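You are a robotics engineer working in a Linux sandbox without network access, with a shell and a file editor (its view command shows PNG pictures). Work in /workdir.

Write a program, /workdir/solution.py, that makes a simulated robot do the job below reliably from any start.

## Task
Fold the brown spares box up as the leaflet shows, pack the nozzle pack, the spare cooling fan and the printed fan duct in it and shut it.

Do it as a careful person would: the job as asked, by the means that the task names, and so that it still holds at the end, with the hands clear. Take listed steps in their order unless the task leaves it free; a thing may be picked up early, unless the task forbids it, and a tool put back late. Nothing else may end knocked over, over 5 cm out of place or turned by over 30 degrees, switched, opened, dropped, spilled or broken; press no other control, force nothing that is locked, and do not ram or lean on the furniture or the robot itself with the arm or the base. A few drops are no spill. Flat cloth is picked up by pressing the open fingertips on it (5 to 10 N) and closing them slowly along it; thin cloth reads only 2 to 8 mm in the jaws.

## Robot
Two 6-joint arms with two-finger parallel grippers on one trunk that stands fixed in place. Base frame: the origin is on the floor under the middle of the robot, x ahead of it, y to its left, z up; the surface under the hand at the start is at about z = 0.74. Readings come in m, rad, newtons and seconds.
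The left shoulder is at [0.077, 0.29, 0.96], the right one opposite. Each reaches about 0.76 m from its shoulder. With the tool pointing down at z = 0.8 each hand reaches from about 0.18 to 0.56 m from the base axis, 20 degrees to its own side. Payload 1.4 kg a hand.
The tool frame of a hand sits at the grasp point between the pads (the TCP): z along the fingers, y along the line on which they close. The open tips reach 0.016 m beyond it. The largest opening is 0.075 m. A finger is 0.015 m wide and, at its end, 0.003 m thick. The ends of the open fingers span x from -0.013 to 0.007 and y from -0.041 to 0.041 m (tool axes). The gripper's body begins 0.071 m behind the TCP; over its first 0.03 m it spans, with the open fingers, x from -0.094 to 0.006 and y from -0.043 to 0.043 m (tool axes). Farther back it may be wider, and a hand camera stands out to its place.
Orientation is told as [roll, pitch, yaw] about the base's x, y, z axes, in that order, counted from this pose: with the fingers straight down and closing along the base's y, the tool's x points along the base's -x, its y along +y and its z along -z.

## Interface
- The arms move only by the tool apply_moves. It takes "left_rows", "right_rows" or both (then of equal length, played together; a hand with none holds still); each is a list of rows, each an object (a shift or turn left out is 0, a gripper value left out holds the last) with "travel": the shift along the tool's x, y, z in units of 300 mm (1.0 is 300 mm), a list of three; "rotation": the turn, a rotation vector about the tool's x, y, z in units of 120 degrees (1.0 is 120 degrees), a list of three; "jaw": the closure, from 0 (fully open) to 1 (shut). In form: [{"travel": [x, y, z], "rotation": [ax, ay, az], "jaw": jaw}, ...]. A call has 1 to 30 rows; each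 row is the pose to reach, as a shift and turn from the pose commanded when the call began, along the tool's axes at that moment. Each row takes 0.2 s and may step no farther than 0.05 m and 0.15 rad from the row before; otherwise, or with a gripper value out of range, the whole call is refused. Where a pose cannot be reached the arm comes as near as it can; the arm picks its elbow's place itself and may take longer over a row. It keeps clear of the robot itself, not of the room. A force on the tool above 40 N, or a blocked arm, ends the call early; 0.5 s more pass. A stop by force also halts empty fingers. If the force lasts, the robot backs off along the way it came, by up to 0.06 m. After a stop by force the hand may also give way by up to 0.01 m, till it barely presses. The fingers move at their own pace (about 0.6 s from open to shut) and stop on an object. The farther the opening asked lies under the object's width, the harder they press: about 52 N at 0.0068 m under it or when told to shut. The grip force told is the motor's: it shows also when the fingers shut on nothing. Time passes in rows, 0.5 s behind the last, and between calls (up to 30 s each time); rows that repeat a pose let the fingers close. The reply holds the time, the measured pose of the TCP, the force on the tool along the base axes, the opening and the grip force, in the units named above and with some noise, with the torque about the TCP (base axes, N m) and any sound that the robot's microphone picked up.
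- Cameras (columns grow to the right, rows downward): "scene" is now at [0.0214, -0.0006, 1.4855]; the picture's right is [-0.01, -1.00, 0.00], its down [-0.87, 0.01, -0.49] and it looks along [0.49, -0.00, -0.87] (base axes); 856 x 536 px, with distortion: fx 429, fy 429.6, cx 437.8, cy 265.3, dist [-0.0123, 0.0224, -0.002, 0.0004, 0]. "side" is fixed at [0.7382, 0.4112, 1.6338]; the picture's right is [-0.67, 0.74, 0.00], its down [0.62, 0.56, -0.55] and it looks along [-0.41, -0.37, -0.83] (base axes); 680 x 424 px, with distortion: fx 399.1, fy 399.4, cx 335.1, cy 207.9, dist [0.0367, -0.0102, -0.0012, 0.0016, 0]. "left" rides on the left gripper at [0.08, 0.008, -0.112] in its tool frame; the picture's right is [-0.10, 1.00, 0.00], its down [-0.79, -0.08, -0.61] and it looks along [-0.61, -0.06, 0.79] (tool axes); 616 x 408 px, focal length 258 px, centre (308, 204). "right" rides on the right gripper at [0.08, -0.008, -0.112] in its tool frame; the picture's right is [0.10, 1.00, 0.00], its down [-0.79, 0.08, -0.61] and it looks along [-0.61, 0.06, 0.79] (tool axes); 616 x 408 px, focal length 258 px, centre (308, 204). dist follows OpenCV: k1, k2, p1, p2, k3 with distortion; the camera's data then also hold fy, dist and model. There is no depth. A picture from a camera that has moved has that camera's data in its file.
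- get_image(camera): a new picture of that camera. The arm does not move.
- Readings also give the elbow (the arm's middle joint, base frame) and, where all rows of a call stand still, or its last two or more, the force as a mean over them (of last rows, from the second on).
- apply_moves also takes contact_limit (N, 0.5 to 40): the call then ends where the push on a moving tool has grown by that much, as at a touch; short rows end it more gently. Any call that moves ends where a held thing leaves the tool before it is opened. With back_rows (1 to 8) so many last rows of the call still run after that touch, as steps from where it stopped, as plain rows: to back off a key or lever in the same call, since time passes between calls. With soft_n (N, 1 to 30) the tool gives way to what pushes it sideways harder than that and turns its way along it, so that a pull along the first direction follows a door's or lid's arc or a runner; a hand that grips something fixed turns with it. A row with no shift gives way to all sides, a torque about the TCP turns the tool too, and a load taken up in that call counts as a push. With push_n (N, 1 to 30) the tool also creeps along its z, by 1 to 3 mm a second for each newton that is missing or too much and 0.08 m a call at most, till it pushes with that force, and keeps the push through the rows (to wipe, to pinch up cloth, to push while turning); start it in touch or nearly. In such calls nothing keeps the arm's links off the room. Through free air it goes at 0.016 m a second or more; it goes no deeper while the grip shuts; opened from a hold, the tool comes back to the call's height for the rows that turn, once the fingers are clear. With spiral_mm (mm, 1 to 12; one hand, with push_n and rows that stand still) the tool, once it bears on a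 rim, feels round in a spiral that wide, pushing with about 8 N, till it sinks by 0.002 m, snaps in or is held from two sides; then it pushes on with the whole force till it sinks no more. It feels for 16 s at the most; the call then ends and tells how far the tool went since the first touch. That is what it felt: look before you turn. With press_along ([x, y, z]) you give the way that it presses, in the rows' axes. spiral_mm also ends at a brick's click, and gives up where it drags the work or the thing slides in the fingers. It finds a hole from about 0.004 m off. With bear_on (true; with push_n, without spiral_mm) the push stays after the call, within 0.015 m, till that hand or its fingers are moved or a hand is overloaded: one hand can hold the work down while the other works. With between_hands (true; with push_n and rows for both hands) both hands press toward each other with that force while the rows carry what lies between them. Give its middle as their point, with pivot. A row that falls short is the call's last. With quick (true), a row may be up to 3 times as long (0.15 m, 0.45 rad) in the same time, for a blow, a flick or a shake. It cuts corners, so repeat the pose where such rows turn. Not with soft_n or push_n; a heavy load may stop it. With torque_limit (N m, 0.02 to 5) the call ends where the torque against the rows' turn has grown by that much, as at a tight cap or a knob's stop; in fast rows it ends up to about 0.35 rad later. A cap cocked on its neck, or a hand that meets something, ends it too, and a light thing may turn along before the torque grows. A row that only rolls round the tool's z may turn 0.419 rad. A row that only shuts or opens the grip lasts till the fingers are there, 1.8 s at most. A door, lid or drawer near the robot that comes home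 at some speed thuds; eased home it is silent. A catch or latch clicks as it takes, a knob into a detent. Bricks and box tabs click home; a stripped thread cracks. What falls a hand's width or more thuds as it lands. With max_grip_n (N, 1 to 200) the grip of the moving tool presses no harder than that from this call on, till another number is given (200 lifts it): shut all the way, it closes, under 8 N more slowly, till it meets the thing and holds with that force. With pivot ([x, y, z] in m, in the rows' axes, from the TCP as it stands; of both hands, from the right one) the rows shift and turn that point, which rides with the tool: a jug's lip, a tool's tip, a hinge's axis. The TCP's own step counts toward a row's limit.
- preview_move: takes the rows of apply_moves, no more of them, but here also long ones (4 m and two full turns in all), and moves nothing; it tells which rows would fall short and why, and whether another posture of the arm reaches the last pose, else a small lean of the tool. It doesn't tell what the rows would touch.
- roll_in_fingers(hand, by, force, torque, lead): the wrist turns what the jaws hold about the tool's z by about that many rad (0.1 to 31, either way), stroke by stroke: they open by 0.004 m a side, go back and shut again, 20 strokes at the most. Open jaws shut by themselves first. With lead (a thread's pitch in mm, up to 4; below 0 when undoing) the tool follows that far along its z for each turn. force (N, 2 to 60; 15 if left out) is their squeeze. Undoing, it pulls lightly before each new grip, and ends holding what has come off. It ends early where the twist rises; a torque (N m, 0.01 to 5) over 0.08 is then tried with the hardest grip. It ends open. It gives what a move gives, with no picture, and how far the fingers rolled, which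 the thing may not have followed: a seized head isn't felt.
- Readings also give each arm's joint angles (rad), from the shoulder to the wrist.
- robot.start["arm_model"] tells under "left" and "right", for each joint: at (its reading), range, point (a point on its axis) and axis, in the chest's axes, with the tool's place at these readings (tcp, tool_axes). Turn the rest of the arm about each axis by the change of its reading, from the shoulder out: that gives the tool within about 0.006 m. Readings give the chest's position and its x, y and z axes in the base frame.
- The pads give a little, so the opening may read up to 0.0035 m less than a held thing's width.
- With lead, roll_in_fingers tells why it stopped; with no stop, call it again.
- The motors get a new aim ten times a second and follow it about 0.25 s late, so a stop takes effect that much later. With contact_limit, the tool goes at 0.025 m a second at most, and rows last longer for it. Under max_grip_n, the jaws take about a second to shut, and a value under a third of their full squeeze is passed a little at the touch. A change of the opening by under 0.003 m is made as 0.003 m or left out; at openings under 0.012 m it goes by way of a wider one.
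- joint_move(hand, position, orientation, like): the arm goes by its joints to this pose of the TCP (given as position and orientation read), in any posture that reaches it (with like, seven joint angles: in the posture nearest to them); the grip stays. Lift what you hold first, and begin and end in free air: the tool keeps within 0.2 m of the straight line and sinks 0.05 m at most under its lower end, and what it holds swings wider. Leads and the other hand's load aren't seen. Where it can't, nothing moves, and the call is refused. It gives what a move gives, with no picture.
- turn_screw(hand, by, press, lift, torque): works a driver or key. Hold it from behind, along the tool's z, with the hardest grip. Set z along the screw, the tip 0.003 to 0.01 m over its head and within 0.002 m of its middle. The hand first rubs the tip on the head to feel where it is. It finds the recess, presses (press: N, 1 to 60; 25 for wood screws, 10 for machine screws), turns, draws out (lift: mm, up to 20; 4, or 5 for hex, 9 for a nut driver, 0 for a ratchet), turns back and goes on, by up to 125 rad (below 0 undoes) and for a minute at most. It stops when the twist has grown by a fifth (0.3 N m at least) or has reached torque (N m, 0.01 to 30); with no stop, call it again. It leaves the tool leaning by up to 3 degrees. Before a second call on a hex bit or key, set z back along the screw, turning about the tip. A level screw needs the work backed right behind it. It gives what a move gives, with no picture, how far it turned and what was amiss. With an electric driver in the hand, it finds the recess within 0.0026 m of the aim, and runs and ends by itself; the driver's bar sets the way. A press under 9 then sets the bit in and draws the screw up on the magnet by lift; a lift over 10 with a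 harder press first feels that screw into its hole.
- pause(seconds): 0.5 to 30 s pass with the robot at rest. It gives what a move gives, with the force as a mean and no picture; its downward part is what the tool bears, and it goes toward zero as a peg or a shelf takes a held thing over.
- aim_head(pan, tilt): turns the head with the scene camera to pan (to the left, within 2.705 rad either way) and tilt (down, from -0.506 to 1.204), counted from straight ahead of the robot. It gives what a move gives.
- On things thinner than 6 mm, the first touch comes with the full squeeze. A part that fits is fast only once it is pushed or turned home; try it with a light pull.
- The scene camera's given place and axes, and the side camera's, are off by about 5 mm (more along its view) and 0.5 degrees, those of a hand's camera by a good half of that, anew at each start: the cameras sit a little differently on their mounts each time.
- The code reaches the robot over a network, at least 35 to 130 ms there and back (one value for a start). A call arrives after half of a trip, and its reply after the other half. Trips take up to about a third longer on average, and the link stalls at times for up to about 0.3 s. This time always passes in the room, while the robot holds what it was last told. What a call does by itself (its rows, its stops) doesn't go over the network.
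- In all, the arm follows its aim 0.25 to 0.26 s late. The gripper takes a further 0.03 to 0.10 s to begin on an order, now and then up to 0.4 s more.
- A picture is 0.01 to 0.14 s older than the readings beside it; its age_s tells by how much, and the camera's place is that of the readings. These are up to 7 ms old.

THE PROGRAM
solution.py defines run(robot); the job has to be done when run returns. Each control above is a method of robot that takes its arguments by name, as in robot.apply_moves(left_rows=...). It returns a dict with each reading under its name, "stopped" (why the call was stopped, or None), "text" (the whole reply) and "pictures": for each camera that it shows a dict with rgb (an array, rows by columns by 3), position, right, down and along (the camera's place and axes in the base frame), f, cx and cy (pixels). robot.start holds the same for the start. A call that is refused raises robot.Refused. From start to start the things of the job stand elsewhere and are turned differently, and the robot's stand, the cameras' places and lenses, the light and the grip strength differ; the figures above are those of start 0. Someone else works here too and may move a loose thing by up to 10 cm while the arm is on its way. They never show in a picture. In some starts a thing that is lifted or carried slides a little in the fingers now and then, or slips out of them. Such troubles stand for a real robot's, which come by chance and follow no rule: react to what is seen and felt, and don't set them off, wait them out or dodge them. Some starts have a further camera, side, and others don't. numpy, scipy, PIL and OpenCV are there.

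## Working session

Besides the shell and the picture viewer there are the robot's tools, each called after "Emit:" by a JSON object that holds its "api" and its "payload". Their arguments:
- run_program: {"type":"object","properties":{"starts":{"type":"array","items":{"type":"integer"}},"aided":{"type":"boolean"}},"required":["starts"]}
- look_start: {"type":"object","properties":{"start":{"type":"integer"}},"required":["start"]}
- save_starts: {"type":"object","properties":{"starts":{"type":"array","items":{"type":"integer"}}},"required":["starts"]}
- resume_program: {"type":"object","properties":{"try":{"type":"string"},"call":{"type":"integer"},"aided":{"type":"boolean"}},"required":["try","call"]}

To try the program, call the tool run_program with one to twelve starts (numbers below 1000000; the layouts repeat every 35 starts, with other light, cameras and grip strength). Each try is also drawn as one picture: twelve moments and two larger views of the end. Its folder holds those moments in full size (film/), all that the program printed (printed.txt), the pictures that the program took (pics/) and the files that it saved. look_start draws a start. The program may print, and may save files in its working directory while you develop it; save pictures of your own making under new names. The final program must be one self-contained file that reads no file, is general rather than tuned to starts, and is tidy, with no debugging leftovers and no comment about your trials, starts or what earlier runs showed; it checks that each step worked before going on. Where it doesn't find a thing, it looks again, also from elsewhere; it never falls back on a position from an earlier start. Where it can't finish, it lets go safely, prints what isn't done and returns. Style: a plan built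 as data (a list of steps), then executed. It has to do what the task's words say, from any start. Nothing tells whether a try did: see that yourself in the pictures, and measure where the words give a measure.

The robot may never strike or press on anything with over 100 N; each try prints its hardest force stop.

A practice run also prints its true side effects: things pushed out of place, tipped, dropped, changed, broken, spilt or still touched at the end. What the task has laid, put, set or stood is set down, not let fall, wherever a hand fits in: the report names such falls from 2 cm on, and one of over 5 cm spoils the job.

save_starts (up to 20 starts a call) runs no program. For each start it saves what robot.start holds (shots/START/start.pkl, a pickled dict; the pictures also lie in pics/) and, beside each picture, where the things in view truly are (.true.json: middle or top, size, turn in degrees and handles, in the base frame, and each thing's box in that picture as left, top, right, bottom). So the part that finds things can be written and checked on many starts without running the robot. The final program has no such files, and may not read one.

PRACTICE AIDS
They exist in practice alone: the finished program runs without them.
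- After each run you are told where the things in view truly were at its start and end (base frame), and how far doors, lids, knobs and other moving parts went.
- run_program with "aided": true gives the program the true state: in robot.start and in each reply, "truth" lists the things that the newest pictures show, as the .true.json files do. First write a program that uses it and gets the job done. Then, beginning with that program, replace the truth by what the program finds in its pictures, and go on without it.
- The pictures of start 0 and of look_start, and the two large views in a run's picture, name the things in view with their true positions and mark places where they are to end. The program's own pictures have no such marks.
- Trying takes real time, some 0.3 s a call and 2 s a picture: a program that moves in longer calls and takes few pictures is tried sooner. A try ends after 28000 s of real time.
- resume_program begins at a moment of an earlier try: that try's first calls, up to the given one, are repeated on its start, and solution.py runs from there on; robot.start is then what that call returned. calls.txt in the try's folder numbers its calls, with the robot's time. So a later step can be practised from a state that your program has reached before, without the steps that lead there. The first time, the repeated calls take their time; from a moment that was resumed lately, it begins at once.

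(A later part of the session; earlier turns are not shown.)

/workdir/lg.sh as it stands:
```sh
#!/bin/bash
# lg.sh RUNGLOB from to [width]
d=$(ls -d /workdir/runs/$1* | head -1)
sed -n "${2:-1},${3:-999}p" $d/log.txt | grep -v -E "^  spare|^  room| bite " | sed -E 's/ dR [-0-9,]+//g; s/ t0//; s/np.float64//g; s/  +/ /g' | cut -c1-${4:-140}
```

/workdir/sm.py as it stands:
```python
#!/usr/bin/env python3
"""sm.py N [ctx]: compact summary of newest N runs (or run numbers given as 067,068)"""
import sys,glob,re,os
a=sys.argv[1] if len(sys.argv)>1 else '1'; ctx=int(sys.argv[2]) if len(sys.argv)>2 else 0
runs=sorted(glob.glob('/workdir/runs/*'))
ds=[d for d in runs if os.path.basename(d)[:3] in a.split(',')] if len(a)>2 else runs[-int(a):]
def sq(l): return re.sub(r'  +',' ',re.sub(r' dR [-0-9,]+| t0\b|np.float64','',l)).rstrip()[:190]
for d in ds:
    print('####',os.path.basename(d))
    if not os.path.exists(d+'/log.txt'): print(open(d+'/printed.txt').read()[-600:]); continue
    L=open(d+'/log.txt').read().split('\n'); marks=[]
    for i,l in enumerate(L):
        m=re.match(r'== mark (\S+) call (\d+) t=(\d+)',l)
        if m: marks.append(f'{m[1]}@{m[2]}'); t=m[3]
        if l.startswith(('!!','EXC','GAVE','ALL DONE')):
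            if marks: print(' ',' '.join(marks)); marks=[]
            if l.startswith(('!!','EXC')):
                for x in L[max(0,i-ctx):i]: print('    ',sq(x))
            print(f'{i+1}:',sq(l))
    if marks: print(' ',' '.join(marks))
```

Emit:
{"api": "run_program", "payload": {"starts": [6,18,22,14,2,13], "aided": true}}

```text
start 6: the program ran to its end; ended at 1450 s after 475 calls; force stops 0; side effects: none; picture: runs/071_start6/film.png
truly, at the start (base frame, m): brown spares box middle [0.509, 0.134, 0.741], turned 7.0 degrees; nozzle pack middle [0.643, -0.327, 0.758], turned 151.0 degrees; brown spares box inside top [0.509, 0.135, 0.743], turned 7.0 degrees; spare cooling fan middle [0.726, -0.178, 0.759], turned 151.0 degrees; printed fan duct middle [0.684, -0.253, 0.759], turned 151.0 degrees; brown spares box left side middle [0.399, 0.12, 0.741], turned to -0.0 degrees (shut 90.0, open 0.0); brown spares box left front ear middle [0.411, 0.026, 0.741], turned to -0.0 degrees (shut 90.0, open 0.0); brown spares box left back ear middle [0.388, 0.213, 0.741], turned to 0.0 degrees (shut 90.0, open 0.0); brown spares box front wall middle [0.521, 0.041, 0.741], turned to -0.0 degrees (shut 90.0, open 0.0); brown spares box left lid wing middle [0.387, 0.305, 0.741], turned to 0.0 degrees (shut 90.0, open 0.0); brown spares box wall top middle [0.524, 0.013, 0.741], turned to -0.0 degrees (shut 90.0, open 0.0); brown spares box back wall middle [0.498, 0.227, 0.741], turned to -0.0 degrees (shut 90.0, open 0.0); brown spares box inner wall middle [0.528, -0.014, 0.741], turned to 0.0 degrees (shut 90.0, open 0.0); brown spares box lid middle [0.487, 0.315, 0.741], turned to -0.0 degrees (shut 90.0, open 0.0); brown spares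 box right side middle [0.62, 0.147, 0.741], turned to -0.0 degrees (shut 90.0, open 0.0); brown spares box right front ear middle [0.631, 0.053, 0.741], turned to -0.0 degrees (shut 90.0, open 0.0)
truly, at the end (base frame, m): brown spares box middle [0.453, 0.137, 0.741], turned -1.0 degrees; nozzle pack middle [0.437, 0.116, 0.752], turned 178.0 degrees; brown spares box inside top [0.453, 0.139, 0.743], turned -1.0 degrees; spare cooling fan middle [0.487, 0.163, 0.753], turned -91.0 degrees; printed fan duct middle [0.423, 0.17, 0.753], turned 179.0 degrees; brown spares box left back ear middle [0.395, 0.204, 0.766], turned to 89.4 degrees (shut 90.0, open 0.0); brown spares box back wall middle [0.454, 0.207, 0.766], turned to 87.5 degrees (shut 90.0, open 0.0); brown spares box left lid wing middle [0.374, 0.142, 0.772], turned to 99.4 degrees (shut 90.0, open 0.0); brown spares box left side middle [0.367, 0.138, 0.766], turned to 89.7 degrees (shut 90.0, open 0.0); brown spares box right back ear middle [0.513, 0.202, 0.766], turned to 89.4 degrees (shut 90.0, open 0.0); brown spares box lid middle [0.454, 0.144, 0.79], turned to 92.7 degrees (shut 90.0, open 0.0)
truly, parts that move: brown spares box left side turns from 90 (shut) to 0 (open) degrees: -0 at the start, -0 to 141.6 on the way, 89.7 at the end; brown spares box left front ear turns from 90 (shut) to 0 (open) degrees: -0 at the start, -15.8 to 154.3 on the way, 89.6 at the end; brown spares box left back ear turns from 90 (shut) to 0 (open) degrees: 0 at the start, -15.9 to 154.3 on the way, 89.4 at the end; brown spares box front wall turns from 90 (shut) to 0 (open) degrees: -0 at the start, -0.2 to 92.1 on the way, 89.4 at the end; brown spares box left lid wing turns from 90 (shut) to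 0 (open) degrees: 0 at the start, 0 to 166.7 on the way, 99.4 at the end; brown spares box wall top turns from 90 (shut) to 0 (open) degrees: -0 at the start, -0.1 to 93.8 on the way, 91.7 at the end; brown spares box back wall turns from 90 (shut) to 0 (open) degrees: -0 at the start, -1.5 to 90.6 on the way, 87.5 at the end; brown spares box inner wall turns from 90 (shut) to 0 (open) degrees: 0 at the start, 0 to 154.8 on the way, 87.5 at the end

start 18: the program ran to its end; ended at 1499 s after 504 calls; force stops 0; side effects: none; picture: runs/071_start18/film.png
truly, at the start (base frame, m): brown spares box middle [0.442, 0.288, 0.741], turned 171.0 degrees; nozzle pack middle [0.515, -0.105, 0.758], turned -94.0 degrees; brown spares box inside top [0.442, 0.287, 0.743], turned 171.0 degrees; spare cooling fan middle [0.346, -0.092, 0.759], turned -94.0 degrees; printed fan duct middle [0.43, -0.099, 0.759], turned -94.0 degrees; spares order board middle [0.425, -0.099, 0.744], turned -94.0 degrees; brown spares box right lid wing middle [0.314, 0.121, 0.741], turned to 0.0 degrees (shut 90.0, open 0.0); brown spares box right back ear middle [0.318, 0.214, 0.741], turned to 0.0 degrees (shut 90.0, open 0.0); brown spares box lid flap middle [0.4, 0.025, 0.741], turned to 0.0 degrees (shut 90.0, open 0.0); brown spares box lid middle [0.413, 0.108, 0.741], turned to 0.0 degrees (shut 90.0, open 0.0); brown spares box back wall middle [0.427, 0.196, 0.741], turned to -0.0 degrees (shut 90.0, open 0.0); brown spares box right side middle [0.332, 0.306, 0.741], turned to -0.0 degrees (shut 90.0, open 0.0); brown spares box left lid wing middle [0.512, 0.09, 0.741], turned to 0.0 degrees (shut 90.0, open 0.0); brown spares box left back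 ear middle [0.537, 0.179, 0.741], turned to 0.0 degrees (shut 90.0, open 0.0); brown spares box right front ear middle [0.347, 0.399, 0.741], turned to -0.0 degrees (shut 90.0, open 0.0); brown spares box left side middle [0.552, 0.271, 0.741], turned to -0.0 degrees (shut 90.0, open 0.0)
truly, at the end (base frame, m): brown spares box middle [0.417, 0.13, 0.741], turned -4.0 degrees; nozzle pack middle [0.413, 0.097, 0.752], turned -4.0 degrees; brown spares box inside top [0.417, 0.132, 0.743], turned -4.0 degrees; spare cooling fan middle [0.449, 0.16, 0.753], turned -93.0 degrees; printed fan duct middle [0.389, 0.165, 0.753], turned -3.0 degrees; brown spares box left back ear middle [0.362, 0.2, 0.766], turned to 89.4 degrees (shut 90.0, open 0.0); brown spares box back wall middle [0.422, 0.2, 0.766], turned to 87.7 degrees (shut 90.0, open 0.0); brown spares box right back ear middle [0.48, 0.192, 0.766], turned to 89.4 degrees (shut 90.0, open 0.0); brown spares box left lid wing middle [0.339, 0.14, 0.769], turned to 99.3 degrees (shut 90.0, open 0.0); brown spares box left side middle [0.331, 0.136, 0.766], turned to 89.7 degrees (shut 90.0, open 0.0); brown spares box lid middle [0.418, 0.137, 0.787], turned to 95.2 degrees (shut 90.0, open 0.0)
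truly, parts that move: brown spares box right lid wing turns from 90 (shut) to 0 (open) degrees: 0 at the start, 0 to 167.6 on the way, 99.7 at the end; brown spares box right back ear turns from 90 (shut) to 0 (open) degrees: 0 at the start, -23 to 154.2 on the way, 89.4 at the end; brown spares box lid flap turns from 90 (shut) to 0 (open) degrees: 0 at the start, 0 to 115.6 on the way, 84.5 at the end; brown spares box lid turns from 90 (shut) to 0 (open) degrees: 0 at the start, -0.4 to 95.2 on the way, 95.2 at the end; brown spares box back wall turns from 90 (shut) to 0 (open) degrees: -0 at the start, -1.8 to 90.6 on the way, 87.7 at the end; brown spares box right side turns from 90 (shut) to 0 (open) degrees: -0 at the start, -0 to 146.2 on the way, 89.7 at the end; brown spares box left lid wing turns from 90 (shut) to 0 (open) degrees: 0 at the start, 0 to 166.6 on the way, 99.3 at the end; brown spares box left back ear turns from 90 (shut) to 0 (open) degrees: 0 at the start, -15.7 to 154.1 on the way, 89.4 at the end

start 22: the program ran to its end; ended at 1307 s after 441 calls; force stops 0; side effects: none; picture: runs/071_start22/film.png
truly, at the start (base frame, m): brown spares box middle [0.457, 0.184, 0.741], turned 11.0 degrees; nozzle pack middle [0.7, -0.148, 0.758], turned -119.0 degrees; brown spares box inside top [0.457, 0.186, 0.743], turned 11.0 degrees; spare cooling fan middle [0.551, -0.067, 0.759], turned -119.0 degrees; printed fan duct middle [0.625, -0.108, 0.759], turned -119.0 degrees; brown spares box left side middle [0.348, 0.164, 0.741], turned to -0.0 degrees (shut 90.0, open 0.0); brown spares box left front ear middle [0.365, 0.071, 0.741], turned to -0.0 degrees (shut 90.0, open 0.0); brown spares box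 left back ear middle [0.331, 0.256, 0.741], turned to 0.0 degrees (shut 90.0, open 0.0); brown spares box front wall middle [0.474, 0.092, 0.741], turned to -0.0 degrees (shut 90.0, open 0.0); brown spares box wall top middle [0.479, 0.065, 0.741], turned to -0.0 degrees (shut 90.0, open 0.0); brown spares box back wall middle [0.44, 0.277, 0.741], turned to -0.0 degrees (shut 90.0, open 0.0); brown spares box inner wall middle [0.485, 0.038, 0.741], turned to 0.0 degrees (shut 90.0, open 0.0); brown spares box left lid wing middle [0.325, 0.348, 0.741], turned to 0.0 degrees (shut 90.0, open 0.0); brown spares box lid middle [0.424, 0.364, 0.741], turned to -0.0 degrees (shut 90.0, open 0.0); brown spares box right side middle [0.566, 0.205, 0.741], turned to -0.0 degrees (shut 90.0, open 0.0); brown spares box right front ear middle [0.584, 0.111, 0.741], turned to -0.0 degrees (shut 90.0, open 0.0)
truly, at the end (base frame, m): brown spares box middle [0.387, 0.164, 0.741], turned -2.0 degrees; nozzle pack middle [0.7, -0.148, 0.758], turned -119.0 degrees; brown spares box inside top [0.387, 0.166, 0.743], turned -2.0 degrees; spare cooling fan middle [0.551, -0.067, 0.759], turned -119.0 degrees; printed fan duct middle [0.625, -0.108, 0.759], turned -119.0 degrees; brown spares box inner wall middle [0.385, 0.072, 0.796], turned to 93.5 degrees (shut 90.0, open 0.0); brown spares box wall top middle [0.384, 0.056, 0.777], turned to 1.5 degrees (shut 90.0, open 0.0); brown spares box front wall middle [0.385, 0.077, 0.758], turned to 42.7 degrees (shut 90.0, open 0.0); brown spares box right front ear middle [0.445, 0.097, 0.768], turned to 90.3 degrees (shut 90.0, open 0.0); brown spares box left front ear middle [0.326, 0.101, 0.769], turned to 92.6 degrees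 (shut 90.0, open 0.0); brown spares box right side middle [0.476, 0.161, 0.766], turned to 85.9 degrees (shut 90.0, open 0.0); brown spares box left side middle [0.298, 0.166, 0.766], turned to 83.9 degrees (shut 90.0, open 0.0); brown spares box right back ear middle [0.45, 0.227, 0.768], turned to 91.5 degrees (shut 90.0, open 0.0); brown spares box left back ear middle [0.328, 0.231, 0.769], turned to 91.6 degrees (shut 90.0, open 0.0); brown spares box back wall middle [0.39, 0.252, 0.757], turned to 39.3 degrees (shut 90.0, open 0.0); brown spares box lid flap middle [0.393, 0.369, 0.874], turned to 52.3 degrees (shut 90.0, open 0.0)
truly, parts that move: brown spares box left side turns from 90 (shut) to 0 (open) degrees: -0 at the start, -0 to 141.3 on the way, 83.9 at the end; brown spares box left front ear turns from 90 (shut) to 0 (open) degrees: -0 at the start, -14.2 to 155.2 on the way, 92.6 at the end; brown spares box left back ear turns from 90 (shut) to 0 (open) degrees: 0 at the start, -14.1 to 154.5 on the way, 91.6 at the end; brown spares box front wall turns from 90 (shut) to 0 (open) degrees: -0 at the start, -1.2 to 91.5 on the way, 42.7 at the end; brown spares box wall top turns from 90 (shut) to 0 (open) degrees: -0 at the start, -2.5 to 14.6 on the way, 1.5 at the end; brown spares box back wall turns from 90 (shut) to 0 (open) degrees: -0 at the start, -1.2 to 81 on the way, 39.3 at the end; brown spares box inner wall turns from 90 (shut) to 0 (open) degrees: 0 at the start, 0 to 155 on the way, 93.5 at the end; brown spares box left lid wing turns from 90 (shut) to 0 (open) degrees: 0 at the start, 0 to 169.7 on the way, 101.5 at the end
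lift the lid: the box is not as it was thought to be
stand the back wall up: the box is not as it was thought to be
stand the back wall up: the box is not as it was thought to be
stand the back wall up: the box is not as it was thought to be
stand the back wall up: the box is not as it was thought to be
stand the back wall up: the box is not as it was thought to be

start 14: the program ran to its end; ended at 1720 s after 551 calls; force stops 0; side effects: none; picture: runs/071_start14/film.png
truly, at the start (base frame, m): brown spares box middle [0.494, 0.179, 0.741], turned -2.0 degrees; nozzle pack middle [0.726, -0.103, 0.758], turned -86.0 degrees; brown spares box inside top [0.494, 0.181, 0.743], turned -2.0 degrees; spare cooling fan middle [0.556, -0.114, 0.759], turned -86.0 degrees; printed fan duct middle [0.641, -0.109, 0.759], turned -86.0 degrees; brown spares box left side middle [0.383, 0.184, 0.741], turned to -0.0 degrees (shut 90.0, open 0.0); brown spares box left front ear middle [0.379, 0.089, 0.741], turned to -0.0 degrees (shut 90.0, open 0.0); brown spares box left back ear middle [0.387, 0.277, 0.741], turned to 0.0 degrees (shut 90.0, open 0.0); brown spares box front wall middle [0.49, 0.086, 0.741], turned to -0.0 degrees (shut 90.0, open 0.0); brown spares box wall top middle [0.489, 0.058, 0.741], turned to -0.0 degrees (shut 90.0, open 0.0); brown spares box inner wall middle [0.488, 0.03, 0.741], turned to 0.0 degrees (shut 90.0, open 0.0); brown spares box back wall middle [0.498, 0.273, 0.741], turned to -0.0 degrees (shut 90.0, open 0.0); brown spares box left lid wing middle [0.401, 0.368, 0.741], turned to 0.0 degrees (shut 90.0, open 0.0); brown spares box lid middle [0.501, 0.361, 0.741], turned to -0.0 degrees (shut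 90.0, open 0.0); brown spares box right side middle [0.605, 0.175, 0.741], turned to -0.0 degrees (shut 90.0, open 0.0); brown spares box right front ear middle [0.601, 0.08, 0.741], turned to -0.0 degrees (shut 90.0, open 0.0)
truly, at the end (base frame, m): brown spares box middle [0.446, 0.146, 0.741], turned 1.0 degrees; nozzle pack middle [0.447, 0.115, 0.752], turned 1.0 degrees; brown spares box inside top [0.446, 0.148, 0.743], turned 1.0 degrees; spare cooling fan middle [0.478, 0.179, 0.753], turned 1.0 degrees; printed fan duct middle [0.414, 0.18, 0.753], turned -3.0 degrees; brown spares box left back ear middle [0.386, 0.211, 0.766], turned to 89.4 degrees (shut 90.0, open 0.0); brown spares box back wall middle [0.445, 0.216, 0.766], turned to 87.6 degrees (shut 90.0, open 0.0); brown spares box left lid wing middle [0.367, 0.15, 0.769], turned to 99.7 degrees (shut 90.0, open 0.0); brown spares box right back ear middle [0.504, 0.213, 0.766], turned to 89.4 degrees (shut 90.0, open 0.0); brown spares box left side middle [0.359, 0.144, 0.766], turned to 89.8 degrees (shut 90.0, open 0.0); brown spares box lid middle [0.446, 0.153, 0.787], turned to 95.3 degrees (shut 90.0, open 0.0)
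truly, parts that move: brown spares box left side turns from 90 (shut) to 0 (open) degrees: -0 at the start, -0 to 142.3 on the way, 89.8 at the end; brown spares box left front ear turns from 90 (shut) to 0 (open) degrees: -0 at the start, -13.1 to 153.9 on the way, 89.6 at the end; brown spares box left back ear turns from 90 (shut) to 0 (open) degrees: 0 at the start, -13.2 to 154.7 on the way, 89.4 at the end; brown spares box front wall turns from 90 (shut) to 0 (open) degrees: -0 at the start, -0.1 to 92.4 on the way, 89.4 at the end; brown spares box wall top turns from 90 (shut) to 0 (open) degrees: -0 at the start, -0.6 to 93.8 on the way, 91.5 at the end; brown spares box inner wall turns from 90 (shut) to 0 (open) degrees: 0 at the start, 0 to 154.9 on the way, 87.7 at the end; brown spares box back wall turns from 90 (shut) to 0 (open) degrees: -0 at the start, -0.6 to 90.6 on the way, 87.6 at the end; brown spares box left lid wing turns from 90 (shut) to 0 (open) degrees: 0 at the start, 0 to 168.2 on the way, 99.7 at the end
curl the inner wall: the inner wall does not curl

start 2: the program ran to its end; ended at 1543 s after 508 calls; force stops 0; side effects: none; picture: runs/071_start2/film.png
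truly, at the start (base frame, m): brown spares box middle [0.508, 0.158, 0.741], turned 13.0 degrees; nozzle pack middle [0.513, -0.148, 0.758], turned 64.0 degrees; brown spares box inside top [0.507, 0.16, 0.743], turned 13.0 degrees; spare cooling fan middle [0.665, -0.223, 0.759], turned 64.0 degrees; printed fan duct middle [0.589, -0.186, 0.759], turned 64.0 degrees; brown spares box left side middle [0.399, 0.134, 0.741], turned to -0.0 degrees (shut 90.0, open 0.0); brown spares box left back ear middle [0.379, 0.225, 0.741], turned to 0.0 degrees (shut 90.0, open 0.0); brown spares box left front ear middle [0.42, 0.041, 0.741], turned to -0.0 degrees (shut 90.0, open 0.0); brown spares box left lid wing middle [0.369, 0.317, 0.741], turned to 0.0 degrees (shut 90.0, open 0.0); brown spares box back wall middle [0.487, 0.25, 0.741], turned to -0.0 degrees (shut 90.0, open 0.0); brown spares box front wall middle [0.528, 0.067, 0.741], turned to -0.0 degrees (shut 90.0, open 0.0); brown spares box lid middle [0.468, 0.336, 0.741], turned to 0.0 degrees (shut 90.0, open 0.0); brown spares box wall top middle [0.534, 0.039, 0.741], turned to -0.0 degrees (shut 90.0, open 0.0); brown spares box inner wall middle [0.54, 0.013, 0.741], turned to -0.0 degrees (shut 90.0, open 0.0); brown spares box lid flap middle [0.45, 0.418, 0.741], turned to 0.0 degrees (shut 90.0, open 0.0); brown spares box right side middle [0.616, 0.182, 0.741], turned to -0.0 degrees (shut 90.0, open 0.0)
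truly, at the end (base frame, m): brown spares box middle [0.44, 0.132, 0.741], turned 2.0 degrees; nozzle pack middle [0.441, 0.101, 0.752], turned -178.0 degrees; brown spares box inside top [0.44, 0.134, 0.743], turned 2.0 degrees; spare cooling fan middle [0.469, 0.165, 0.753], turned -177.0 degrees; printed fan duct middle [0.41, 0.156, 0.753], turned -178.0 degrees; brown spares box left back ear middle [0.378, 0.196, 0.766], turned to 89.5 degrees (shut 90.0, open 0.0); brown spares box back wall middle [0.437, 0.202, 0.766], turned to 87.7 degrees (shut 90.0, open 0.0); brown spares box right back ear middle [0.496, 0.2, 0.766], turned to 89.9 degrees (shut 90.0, open 0.0); brown spares box left lid wing middle [0.361, 0.134, 0.769], turned to 100.0 degrees (shut 90.0, open 0.0); brown spares box left side middle [0.353, 0.129, 0.766], turned to 89.8 degrees (shut 90.0, open 0.0); brown spares box lid middle [0.44, 0.139, 0.787], turned to 95.3 degrees (shut 90.0, open 0.0)
truly, parts that move: brown spares box left side turns from 90 (shut) to 0 (open) degrees: -0 at the start, -0 to 141.2 on the way, 89.8 at the end; brown spares box left back ear turns from 90 (shut) to 0 (open) degrees: 0 at the start, -14.4 to 154.7 on the way, 89.5 at the end; brown spares box left front ear turns from 90 (shut) to 0 (open) degrees: -0 at the start, -14.3 to 148.3 on the way, 89.6 at the end; brown spares box left lid wing turns from 90 (shut) to 0 (open) degrees: 0 at the start, 0 to 167.8 on the way, 100 at the end; brown spares box back wall turns from 90 (shut) to 0 (open) degrees: -0 at the start, -1.3 to 90.6 on the way, 87.7 at the end; brown spares box front wall turns from 90 (shut) to 0 (open) degrees: -0 at the start, -0.1 to 90.6 on the way, 89.4 at the end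; brown spares box lid turns from 90 (shut) to 0 (open) degrees: 0 at the start, 0 to 95.3 on the way, 95.3 at the end; brown spares box wall top turns from 90 (shut) to 0 (open) degrees: -0 at the start, -0.1 to 93.9 on the way, 91.7 at the end
pack the nozzle pack: the nozzle pack has left the fingers

start 13: the program ran to its end; ended at 1498 s after 515 calls; force stops 1, the hardest at 40 N; side effects: none; picture: runs/071_start13/film.png
truly, at the start (base frame, m): brown spares box middle [0.393, 0.241, 0.741], turned -25.0 degrees; nozzle pack middle [0.499, -0.198, 0.758], turned 173.0 degrees; brown spares box inside top [0.393, 0.242, 0.743], turned -25.0 degrees; spare cooling fan middle [0.521, -0.029, 0.759], turned 173.0 degrees; printed fan duct middle [0.51, -0.113, 0.759], turned 173.0 degrees; brown spares box wall top middle [0.341, 0.131, 0.741], turned to -0.0 degrees (shut 90.0, open 0.0); brown spares box inner wall middle [0.33, 0.106, 0.741], turned to 0.0 degrees (shut 90.0, open 0.0); brown spares box front wall middle [0.353, 0.156, 0.741], turned to -0.0 degrees (shut 90.0, open 0.0); brown spares box left front ear middle [0.252, 0.202, 0.741], turned to -0.0 degrees (shut 90.0, open 0.0); brown spares box left side middle [0.292, 0.288, 0.741], turned to -0.0 degrees (shut 90.0, open 0.0); brown spares box right front ear middle [0.453, 0.108, 0.741], turned to -0.0 degrees (shut 90.0, open 0.0); brown spares box right side middle [0.493, 0.194, 0.741], turned to -0.0 degrees (shut 90.0, open 0.0); brown spares box back wall middle [0.432, 0.326, 0.741], turned to -0.0 degrees (shut 90.0, open 0.0); brown spares box left back ear middle [0.332, 0.372, 0.741], turned to 0.0 degrees (shut 90.0, open 0.0); brown spares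 box right back ear middle [0.533, 0.278, 0.741], turned to 0.0 degrees (shut 90.0, open 0.0); brown spares box lid middle [0.47, 0.406, 0.741], turned to -0.0 degrees (shut 90.0, open 0.0)
truly, at the end (base frame, m): brown spares box middle [0.408, 0.141, 0.741], turned 0.0 degrees; nozzle pack middle [0.407, 0.109, 0.752], turned 179.0 degrees; brown spares box inside top [0.408, 0.142, 0.743], turned 0.0 degrees; spare cooling fan middle [0.438, 0.175, 0.753], turned -91.0 degrees; printed fan duct middle [0.378, 0.167, 0.753], turned 179.0 degrees; brown spares box left back ear middle [0.349, 0.206, 0.766], turned to 90.0 degrees (shut 90.0, open 0.0); brown spares box back wall middle [0.409, 0.211, 0.766], turned to 87.7 degrees (shut 90.0, open 0.0); brown spares box right back ear middle [0.468, 0.206, 0.766], turned to 90.0 degrees (shut 90.0, open 0.0); brown spares box left lid wing middle [0.329, 0.146, 0.769], turned to 96.9 degrees (shut 90.0, open 0.0); brown spares box lid middle [0.408, 0.148, 0.787], turned to 95.2 degrees (shut 90.0, open 0.0); brown spares box left side middle [0.322, 0.141, 0.766], turned to 89.8 degrees (shut 90.0, open 0.0); brown spares box right lid wing middle [0.487, 0.145, 0.769], turned to 99.8 degrees (shut 90.0, open 0.0)
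truly, parts that move: brown spares box wall top turns from 90 (shut) to 0 (open) degrees: -0 at the start, -0.2 to 93.8 on the way, 91.7 at the end; brown spares box inner wall turns from 90 (shut) to 0 (open) degrees: 0 at the start, 0 to 155.1 on the way, 87.6 at the end; brown spares box front wall turns from 90 (shut) to 0 (open) degrees: -0 at the start, -0.2 to 90.6 on the way, 89.4 at the end; brown spares box left front ear turns from 90 (shut) to 0 (open) degrees: -0 at the start, -13.2 to 154.5 on the way, 89.6 at the end; brown spares box left side turns from 90 (shut) to 0 (open) degrees: -0 at the start, -0 to 141.7 on the way, 89.8 at the end; brown spares box right front ear turns from 90 (shut) to 0 (open) degrees: -0 at the start, -23 to 154.2 on the way, 89.6 at the end; brown spares box right side turns from 90 (shut) to 0 (open) degrees: -0 at the start, -0 to 146.3 on the way, 89.8 at the end; brown spares box back wall turns from 90 (shut) to 0 (open) degrees: -0 at the start, -0.8 to 90.6 on the way, 87.7 at the end
pack the cooling fan: the right arm does not reach the cooling fan
```

```bash
cd /workdir; ./sm.py 071 2 | grep -v "^  [0-9]*@" | cut -c1-170 | head -50; n=$(grep -n "roll the front" runs/071_start22/log.txt | head -1 | cut -d: -f1); ./lg.sh 071_start22 $((n-8)) $((n+34)) 160
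```

```text
#### 071_start13
      move cooling fan None
      move cooling fan None
340: !! SETBACK the right arm does not reach the cooling fan take_spare < pack
401: ALL DONE
#### 071_start14
     248 off l:-12,-73,60 e -2,-4,-0 F 1,-0,-1 g67/0 | box -1,10,1 y0 inner=92 top=2
      look 249 l 157/211 2,-6,-0 [85/94] fearR=72/80
202: !! SETBACK the inner wall does not curl curl_inner_wall
433: ALL DONE
#### 071_start18
381: ALL DONE
#### 071_start2
     434 lifted r:50,-276,87 e -0,1,-2 F 0,-0,-1 g30/0 | box -2,2,-1 y0
      look 437 r 297/467 -0,0,0 [33/52]
354: !! SETBACK the nozzle pack has left the fingers set_spare_down < <genexpr> < pack
397: ALL DONE
#### 071_start22
      pin ((0, -5, 1.4), 0, -30, -15) 0.44
      look 345 r 37/382 2,-3,-1 [1/37] sideL=90/82 front=90/44 top=90/2 inner=90/114
280: !! SETBACK the box is not as it was thought to be look < pin < lift_lid
      pin ((0, -65.7, 50.4), 0, -45, 0) 0.49
      look 382 r 203/528 -2,0,-2 [18/37] front=89/43 top=90/2
310: !! SETBACK the box is not as it was thought to be look < pin < sweep < stand_lid
      pin ((0, -65.7, 50.4), 0, -45, 0) 0.49
      look 397 r 193/511 -3,4,-1 [18/37] front=89/43 top=90/2
321: !! SETBACK the box is not as it was thought to be look < pin < sweep < stand_lid
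      pin ((0, -65.7, 50.4), 0, -45, 0) 0.49
      look 411 r 190/499 -1,3,-1 [18/37] front=89/43 top=90/2
332: !! SETBACK the box is not as it was thought to be look < pin < sweep < stand_lid
      pin ((0, -65.7, 50.4), 0, -45, 0) 0.49
      look 425 r 211/488 -0,4,-2 [20/37] front=89/43 top=90/2
343: !! SETBACK the box is not as it was thought to be look < pin < sweep < stand_lid
      pin ((0, -65.7, 50.4), 0, -45, 0) 0.49
      look 440 r 195/483 -1,2,-1 [18/37] front=89/43 top=90/2
354: !! SETBACK the box is not as it was thought to be look < pin < sweep < stand_lid
     !! SETBACK the box is not as it was thought to be look < pin < sweep < stand_lid
     440 at l:-101,316,238 e 0,-1,-1 F -2,-1,-2 g75/0 | r:1,-67,89 e 1,-2,-1 F 3,0,1 g0/0 | box -6,3,-0 y-0
356: EXC RuntimeError('too many setbacks') setback_log:2383 < carry_out:2267 < steps:2388 < <lambda>:2391
#### 071_start6
372: ALL DONE
-- 17 lay the box between the arms @215
 slide ('sideL', 0, 0, 1) 2 1 410,140,741
 look 218 l 233/313 -1,-2,-0 [5/10] 
220 grip 2.1 l:-91,7,30 e -2,1,-3 F 1,-0,0 g2/54 | box -2,2,1 y1 
221 slid l:-103,-68,29 e -3,1,-3 F -1,3,1 g2/53 | box -14,-72,0 y1 
 look 223 l 250/325 2,-0,0 [7/10] 
223 off l:-90,6,72 e 2,0,-0 F -0,0,-2 g30/0 | box -2,2,1 y1 
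== mark 17 call 223 t=692
-- 18 roll the front wall over till its tabs click @223
 pin ((0, 150, 1.4), 0, 15, 0) 0.7
 look 225 l 274/322 1,1,-0 [0/2] 
226 pinned l:-2,150,2 e -2,-0,0 F -0,1,13 g0/42 | box -1,2,1 y0 
 staple (1, 0, -45) 0.73717093819972
 look 228 r 173/201 -0,1,-1 [0/3] 
232 wall 0.3,1.9,-3.5 r:-16,-98,36 e -1,1,-1 F -1,-3,1 g34/0 | box -0,3,1 y0 inner=136 top=3 front=22
233 wall 0.3,1.9,-3.5 r:-20,-87,37 e -5,3,-4 F -0,-1,1 g34/0 | box -0,3,1 y0 inner=140 front=27
234 wall 0.3,1.9,-3.5 r:-20,-77,40 e -5,3,-4 F -2,-1,-1 g34/0 | box -0,3,1 y0 front=31
235 wall 0.3,1.9,-3.5 r:-20,-66,40 e -5,6,-4 F -2,-2,2 g34/0 | box -0,3,1 y0 fearL=95 front=34 fearR=95
236 tuck r:-21,-34,33 e -6,9,-3 F 1,1,3 g34/0 | box -0,3,1 y0 fearL=93 inner=155 front=27 top=7 fearR=92
238 close r:-20,-58,15 e -5,8,-3 F 0,3,2 g8/0 | box -0,3,1 y0 front=30 top=11
240 squeeze r:-19,-62,14 e -4,4,-4 F 1,1,4 g2/54 | box -1,3,1 y0 front=26 top=10
242 loose r:-13,-58,18 e 2,8,4 F -3,-5,2 g14/0 | box -0,-11,1 y1 fearL=108 front=32 inner=123 top=3
 press (55, 70, 22) 0.5814182494069411
 reseat 88 184 0,-13,0
 look 244 l 184/289 -1,13,-1 [0/24] fearL=90/108 front=93/32 top=50/3
247 press 22 l:48,-64,45 e -7,-1,-6 F 1,-0,22 g0/41 | r:-14,-45,19 e 2,8,5 F -1,0,1 g14/0 | box -0,2,0 y1 inner=118 sideR=92
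250 press 26 l:47,-64,45 e -8,-1,-6 F -1,-0,26 g0/42 | r:-14,-45,19 e 2,8,5 F 0,1,1 g10/0 | box -0,2,0 y1 fearL=111 front=38 inner=93 sideL=82
253 press 26 l:47,-64,45 e -8,-1,-6 F -0,1,25 g0/41 | r:-14,-45,19 e 2,8,5 F -1,-0,1 g10/0 | box -0,2,0 y1 
256 press 28 l:47,-65,45 e -8,-1,-6 F 0,0,26 g0/42 | r:-14,-45,19 e 2,8,5 F -1,-1,1 g9/1 | box -0,2,0 y1 
259 press 28 l:47,-65,45 e -8,-1,-6 F 1,-1,28 g0/42 | r:-14,-45,19 e 2,8,5 F -1,0,0 g9/1 | box -0,2,0 y1 
262 press 32 l:45,-66,42 e -10,-2,-9 F 0,0,30 g0/41 | r:-14,-45,19 e 2,8,5 F -1,0,1 g9/0 | box -0,2,0 y1 
265 off l:55,56,118 e 1,-2,-1 F 1,0,-1 g0/42 | r:-14,-60,77 e -1,-1,-2 F 0,-1,-1 g75/0 | box -5,-25,0 y4 fearL=92 inner=81 top=-1 fearR=90 sideR=87
 look 268 l 346/451 14,28,-1 [2/3] inner=91/81
== mark 18 call 268 t=807
-- 19 crease the flap @268
 pinch flap start 0 inset 3 0 -1 0 45 [50. 44. 41.]
 look 270 l 133/157 -1,2,1 [52/52] sideL=90/82
273 bent l:-1,249,6 e -1,5,4 F 0,3,22 g38/6 | box 2,3,0 y1 flap=48
275 off l:-1,247,57 e -1,4,1 F 1,1,-1 g51/0 | box 2,3,0 y1 flap=25
 look 276 l 108/114 1,-2,-0 [51/51] sideL=90/82
 pinch flap start 25 inset 27 0 -1 0 60 [105. 44. 39.]
 look 278 l 156/169 -1,1,0 [52/52] sideL=90/82
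```

```bash
cd /workdir; grep -H "heard" runs/07[01]*/log.txt runs/069*/log.txt | sed 's/runs.//; s/.log.txt//' | cut -c1-110; for r in 071_start13 071_start2 071_start14; do echo "## $r"; done >/dev/null; ./lg.sh 071_start14 178 202 150; ./lg.sh 071_start2 344 354 150;  grep -B3 -A12 "^-- 27" runs/071_start2/log.txt | grep -E "spare|range"; sed -n 336,352p runs/071_start13/log.txt | cut -c1-120
```

```text
070_start12:    >> 277 heard: click, click
070_start19:    >> 327 heard: click, click stopped in row 5 (right hand): the held thing left the tool; the co
070_start34:    >> 294 heard: click, click
071_start13:    >> 306 heard: click, click
071_start14:    >> 328 heard: click, click
071_start18:    >> 286 heard: click, click
071_start2:    >> 271 heard: click, click stopped in row 4 (right hand): the held thing left the tool; the com
071_start6:    >> 262 heard: click, click
069_start12:    >> 341 heard: click, click stopped in row 2 (right hand): the held thing left the tool; the co
069_start19:    >> 257 heard: click, click
069_start34:    >> 108 heard: thud
069_start6:    >> 107 heard: thud, thud
222 bent l:-5,-97,9 e 0,-25,11 F -0,-6,23 g54/9 | box 1,17,1 y-1 inner=61 top=-0 fearR=80
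224 off l:-6,-69,59 e -1,-3,0 F 0,-0,-1 g67/0 | box 3,38,1 y-1 inner=39 fearR=75
 reseat 52 188 3,16,-0
 mend fearR 89>75 share 0.86 gain 29.0
 look 225 l 207/216 -0,-37,0 [88/90] 
 pinch inner start 32 inset 53 -5 1 -15 30 [170. 30. 14.]
 look 227 l 174/184 -3,-1,-0 [92/98] inner=32/39
230 bent l:-5,-86,7 e -0,-14,10 F 0,-1,24 g8/0 | box 1,9,1 y0 inner=49
232 off l:-6,-69,59 e -1,-3,-0 F 1,-1,-1 g67/0 | box 1,10,1 y0 inner=39
 look 233 l 206/245 -1,-7,0 [89/93] 
 pinch inner start 33 inset 53 10 1 -30 30 [171. 30. 14.]
 look 235 l 172/189 -0,-0,-0 [80/86] 
238 bent l:8,-99,6 e -2,-27,8 F 1,-9,22 g46/10 | box 3,26,1 y-1 inner=54 fearL=88
240 off l:10,-68,59 e 0,-1,-0 F -1,-0,-3 g67/0 | box 6,34,1 y0 inner=45 fearL=86 sideL=82
 look 241 l 165/209 -6,-31,1 [79/82] 
 pinch inner start 41 inset 53 -10 1 0 30 [171. 30. 13.]
 look 243 l 179/211 1,-1,1 [93/104] 
246 bent l:-13,-81,7 e -3,-10,8 F 1,-1,25 g14/13 | box -1,9,1 y0 inner=155 top=8 fearR=81
248 off l:-12,-73,60 e -2,-4,-0 F 1,-0,-1 g67/0 | box -1,10,1 y0 inner=92 top=2
 look 249 l 157/211 2,-6,-0 [85/94] fearR=72/80
!! SETBACK the inner wall does not curl curl_inner_wall
== mark 26 call 428 t=1359
-- 27 pack the nozzle pack @428
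 move nozzle pack 1.32,270.00,-30.00,0.00
 range 81,88,92,92,89,83,78,72,67,61 521,-149,745 64
432 down r:61,-281,12 e 0,1,5 F -2,-1,2 g75/0 | box -2,2,-1 y0 
433 shut r:62,-281,12 e 1,2,4 F -1,-1,0 g30/0 | box -2,2,-1 y0 
434 lifted r:50,-276,87 e -0,1,-2 F 0,-0,-1 g30/0 | box -2,2,-1 y0 
 look 437 r 297/467 -0,0,0 [33/52] 
!! SETBACK the nozzle pack has left the fingers set_spare_down < <genexpr> < pack
  spare fan duct 0.90 417,157,740 184
  spare nozzle pack 0.89 517,-147,749 64
  range 81,88,92,92,89,83,78,72,67,61 521,-149,745 64
!! SETBACK the nozzle pack has left the fingers set_spare_down < <genexpr> < pack
    look 432 r 351/587 -2,1,0 [28/37] flap=34/60
  spare cooling fan 0.51 467,218,740 48
  move cooling fan None
  move cooling fan None
!! SETBACK the right arm does not reach the cooling fan take_spare < pack
432 at l:-100,333,236 e -0,-2,-2 dR -0,-0,0 F -0,-0,0 g75/0 | r:-103,-77,198 e -1,1,-2 dR -0,-0,1 F 2,2,-0 g74/0 | box 8
  box 0.83 409,143,740 1
    look 439 l 441/525 5,-2,-0 [27/27] 
  room 0.111 0.618,0.313,6.600 board 0.80 504,-116,740 174 edge 0.239
  spare nozzle pack 0.68 494,-206,749 164
  spare cooling fan 0.66 431,188,749 20
  spare fan duct 0.88 506,-117,749 176
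== mark 25 call 444 t=1328
-- 26 pack the fan duct @444
  move fan duct 1.37,270.00,-30.00,0.00
  spare fan duct 0.78 510,-108,749 172
  range 72,73,75,77,79,77,74,73,69,64 510,-108,749 172
```

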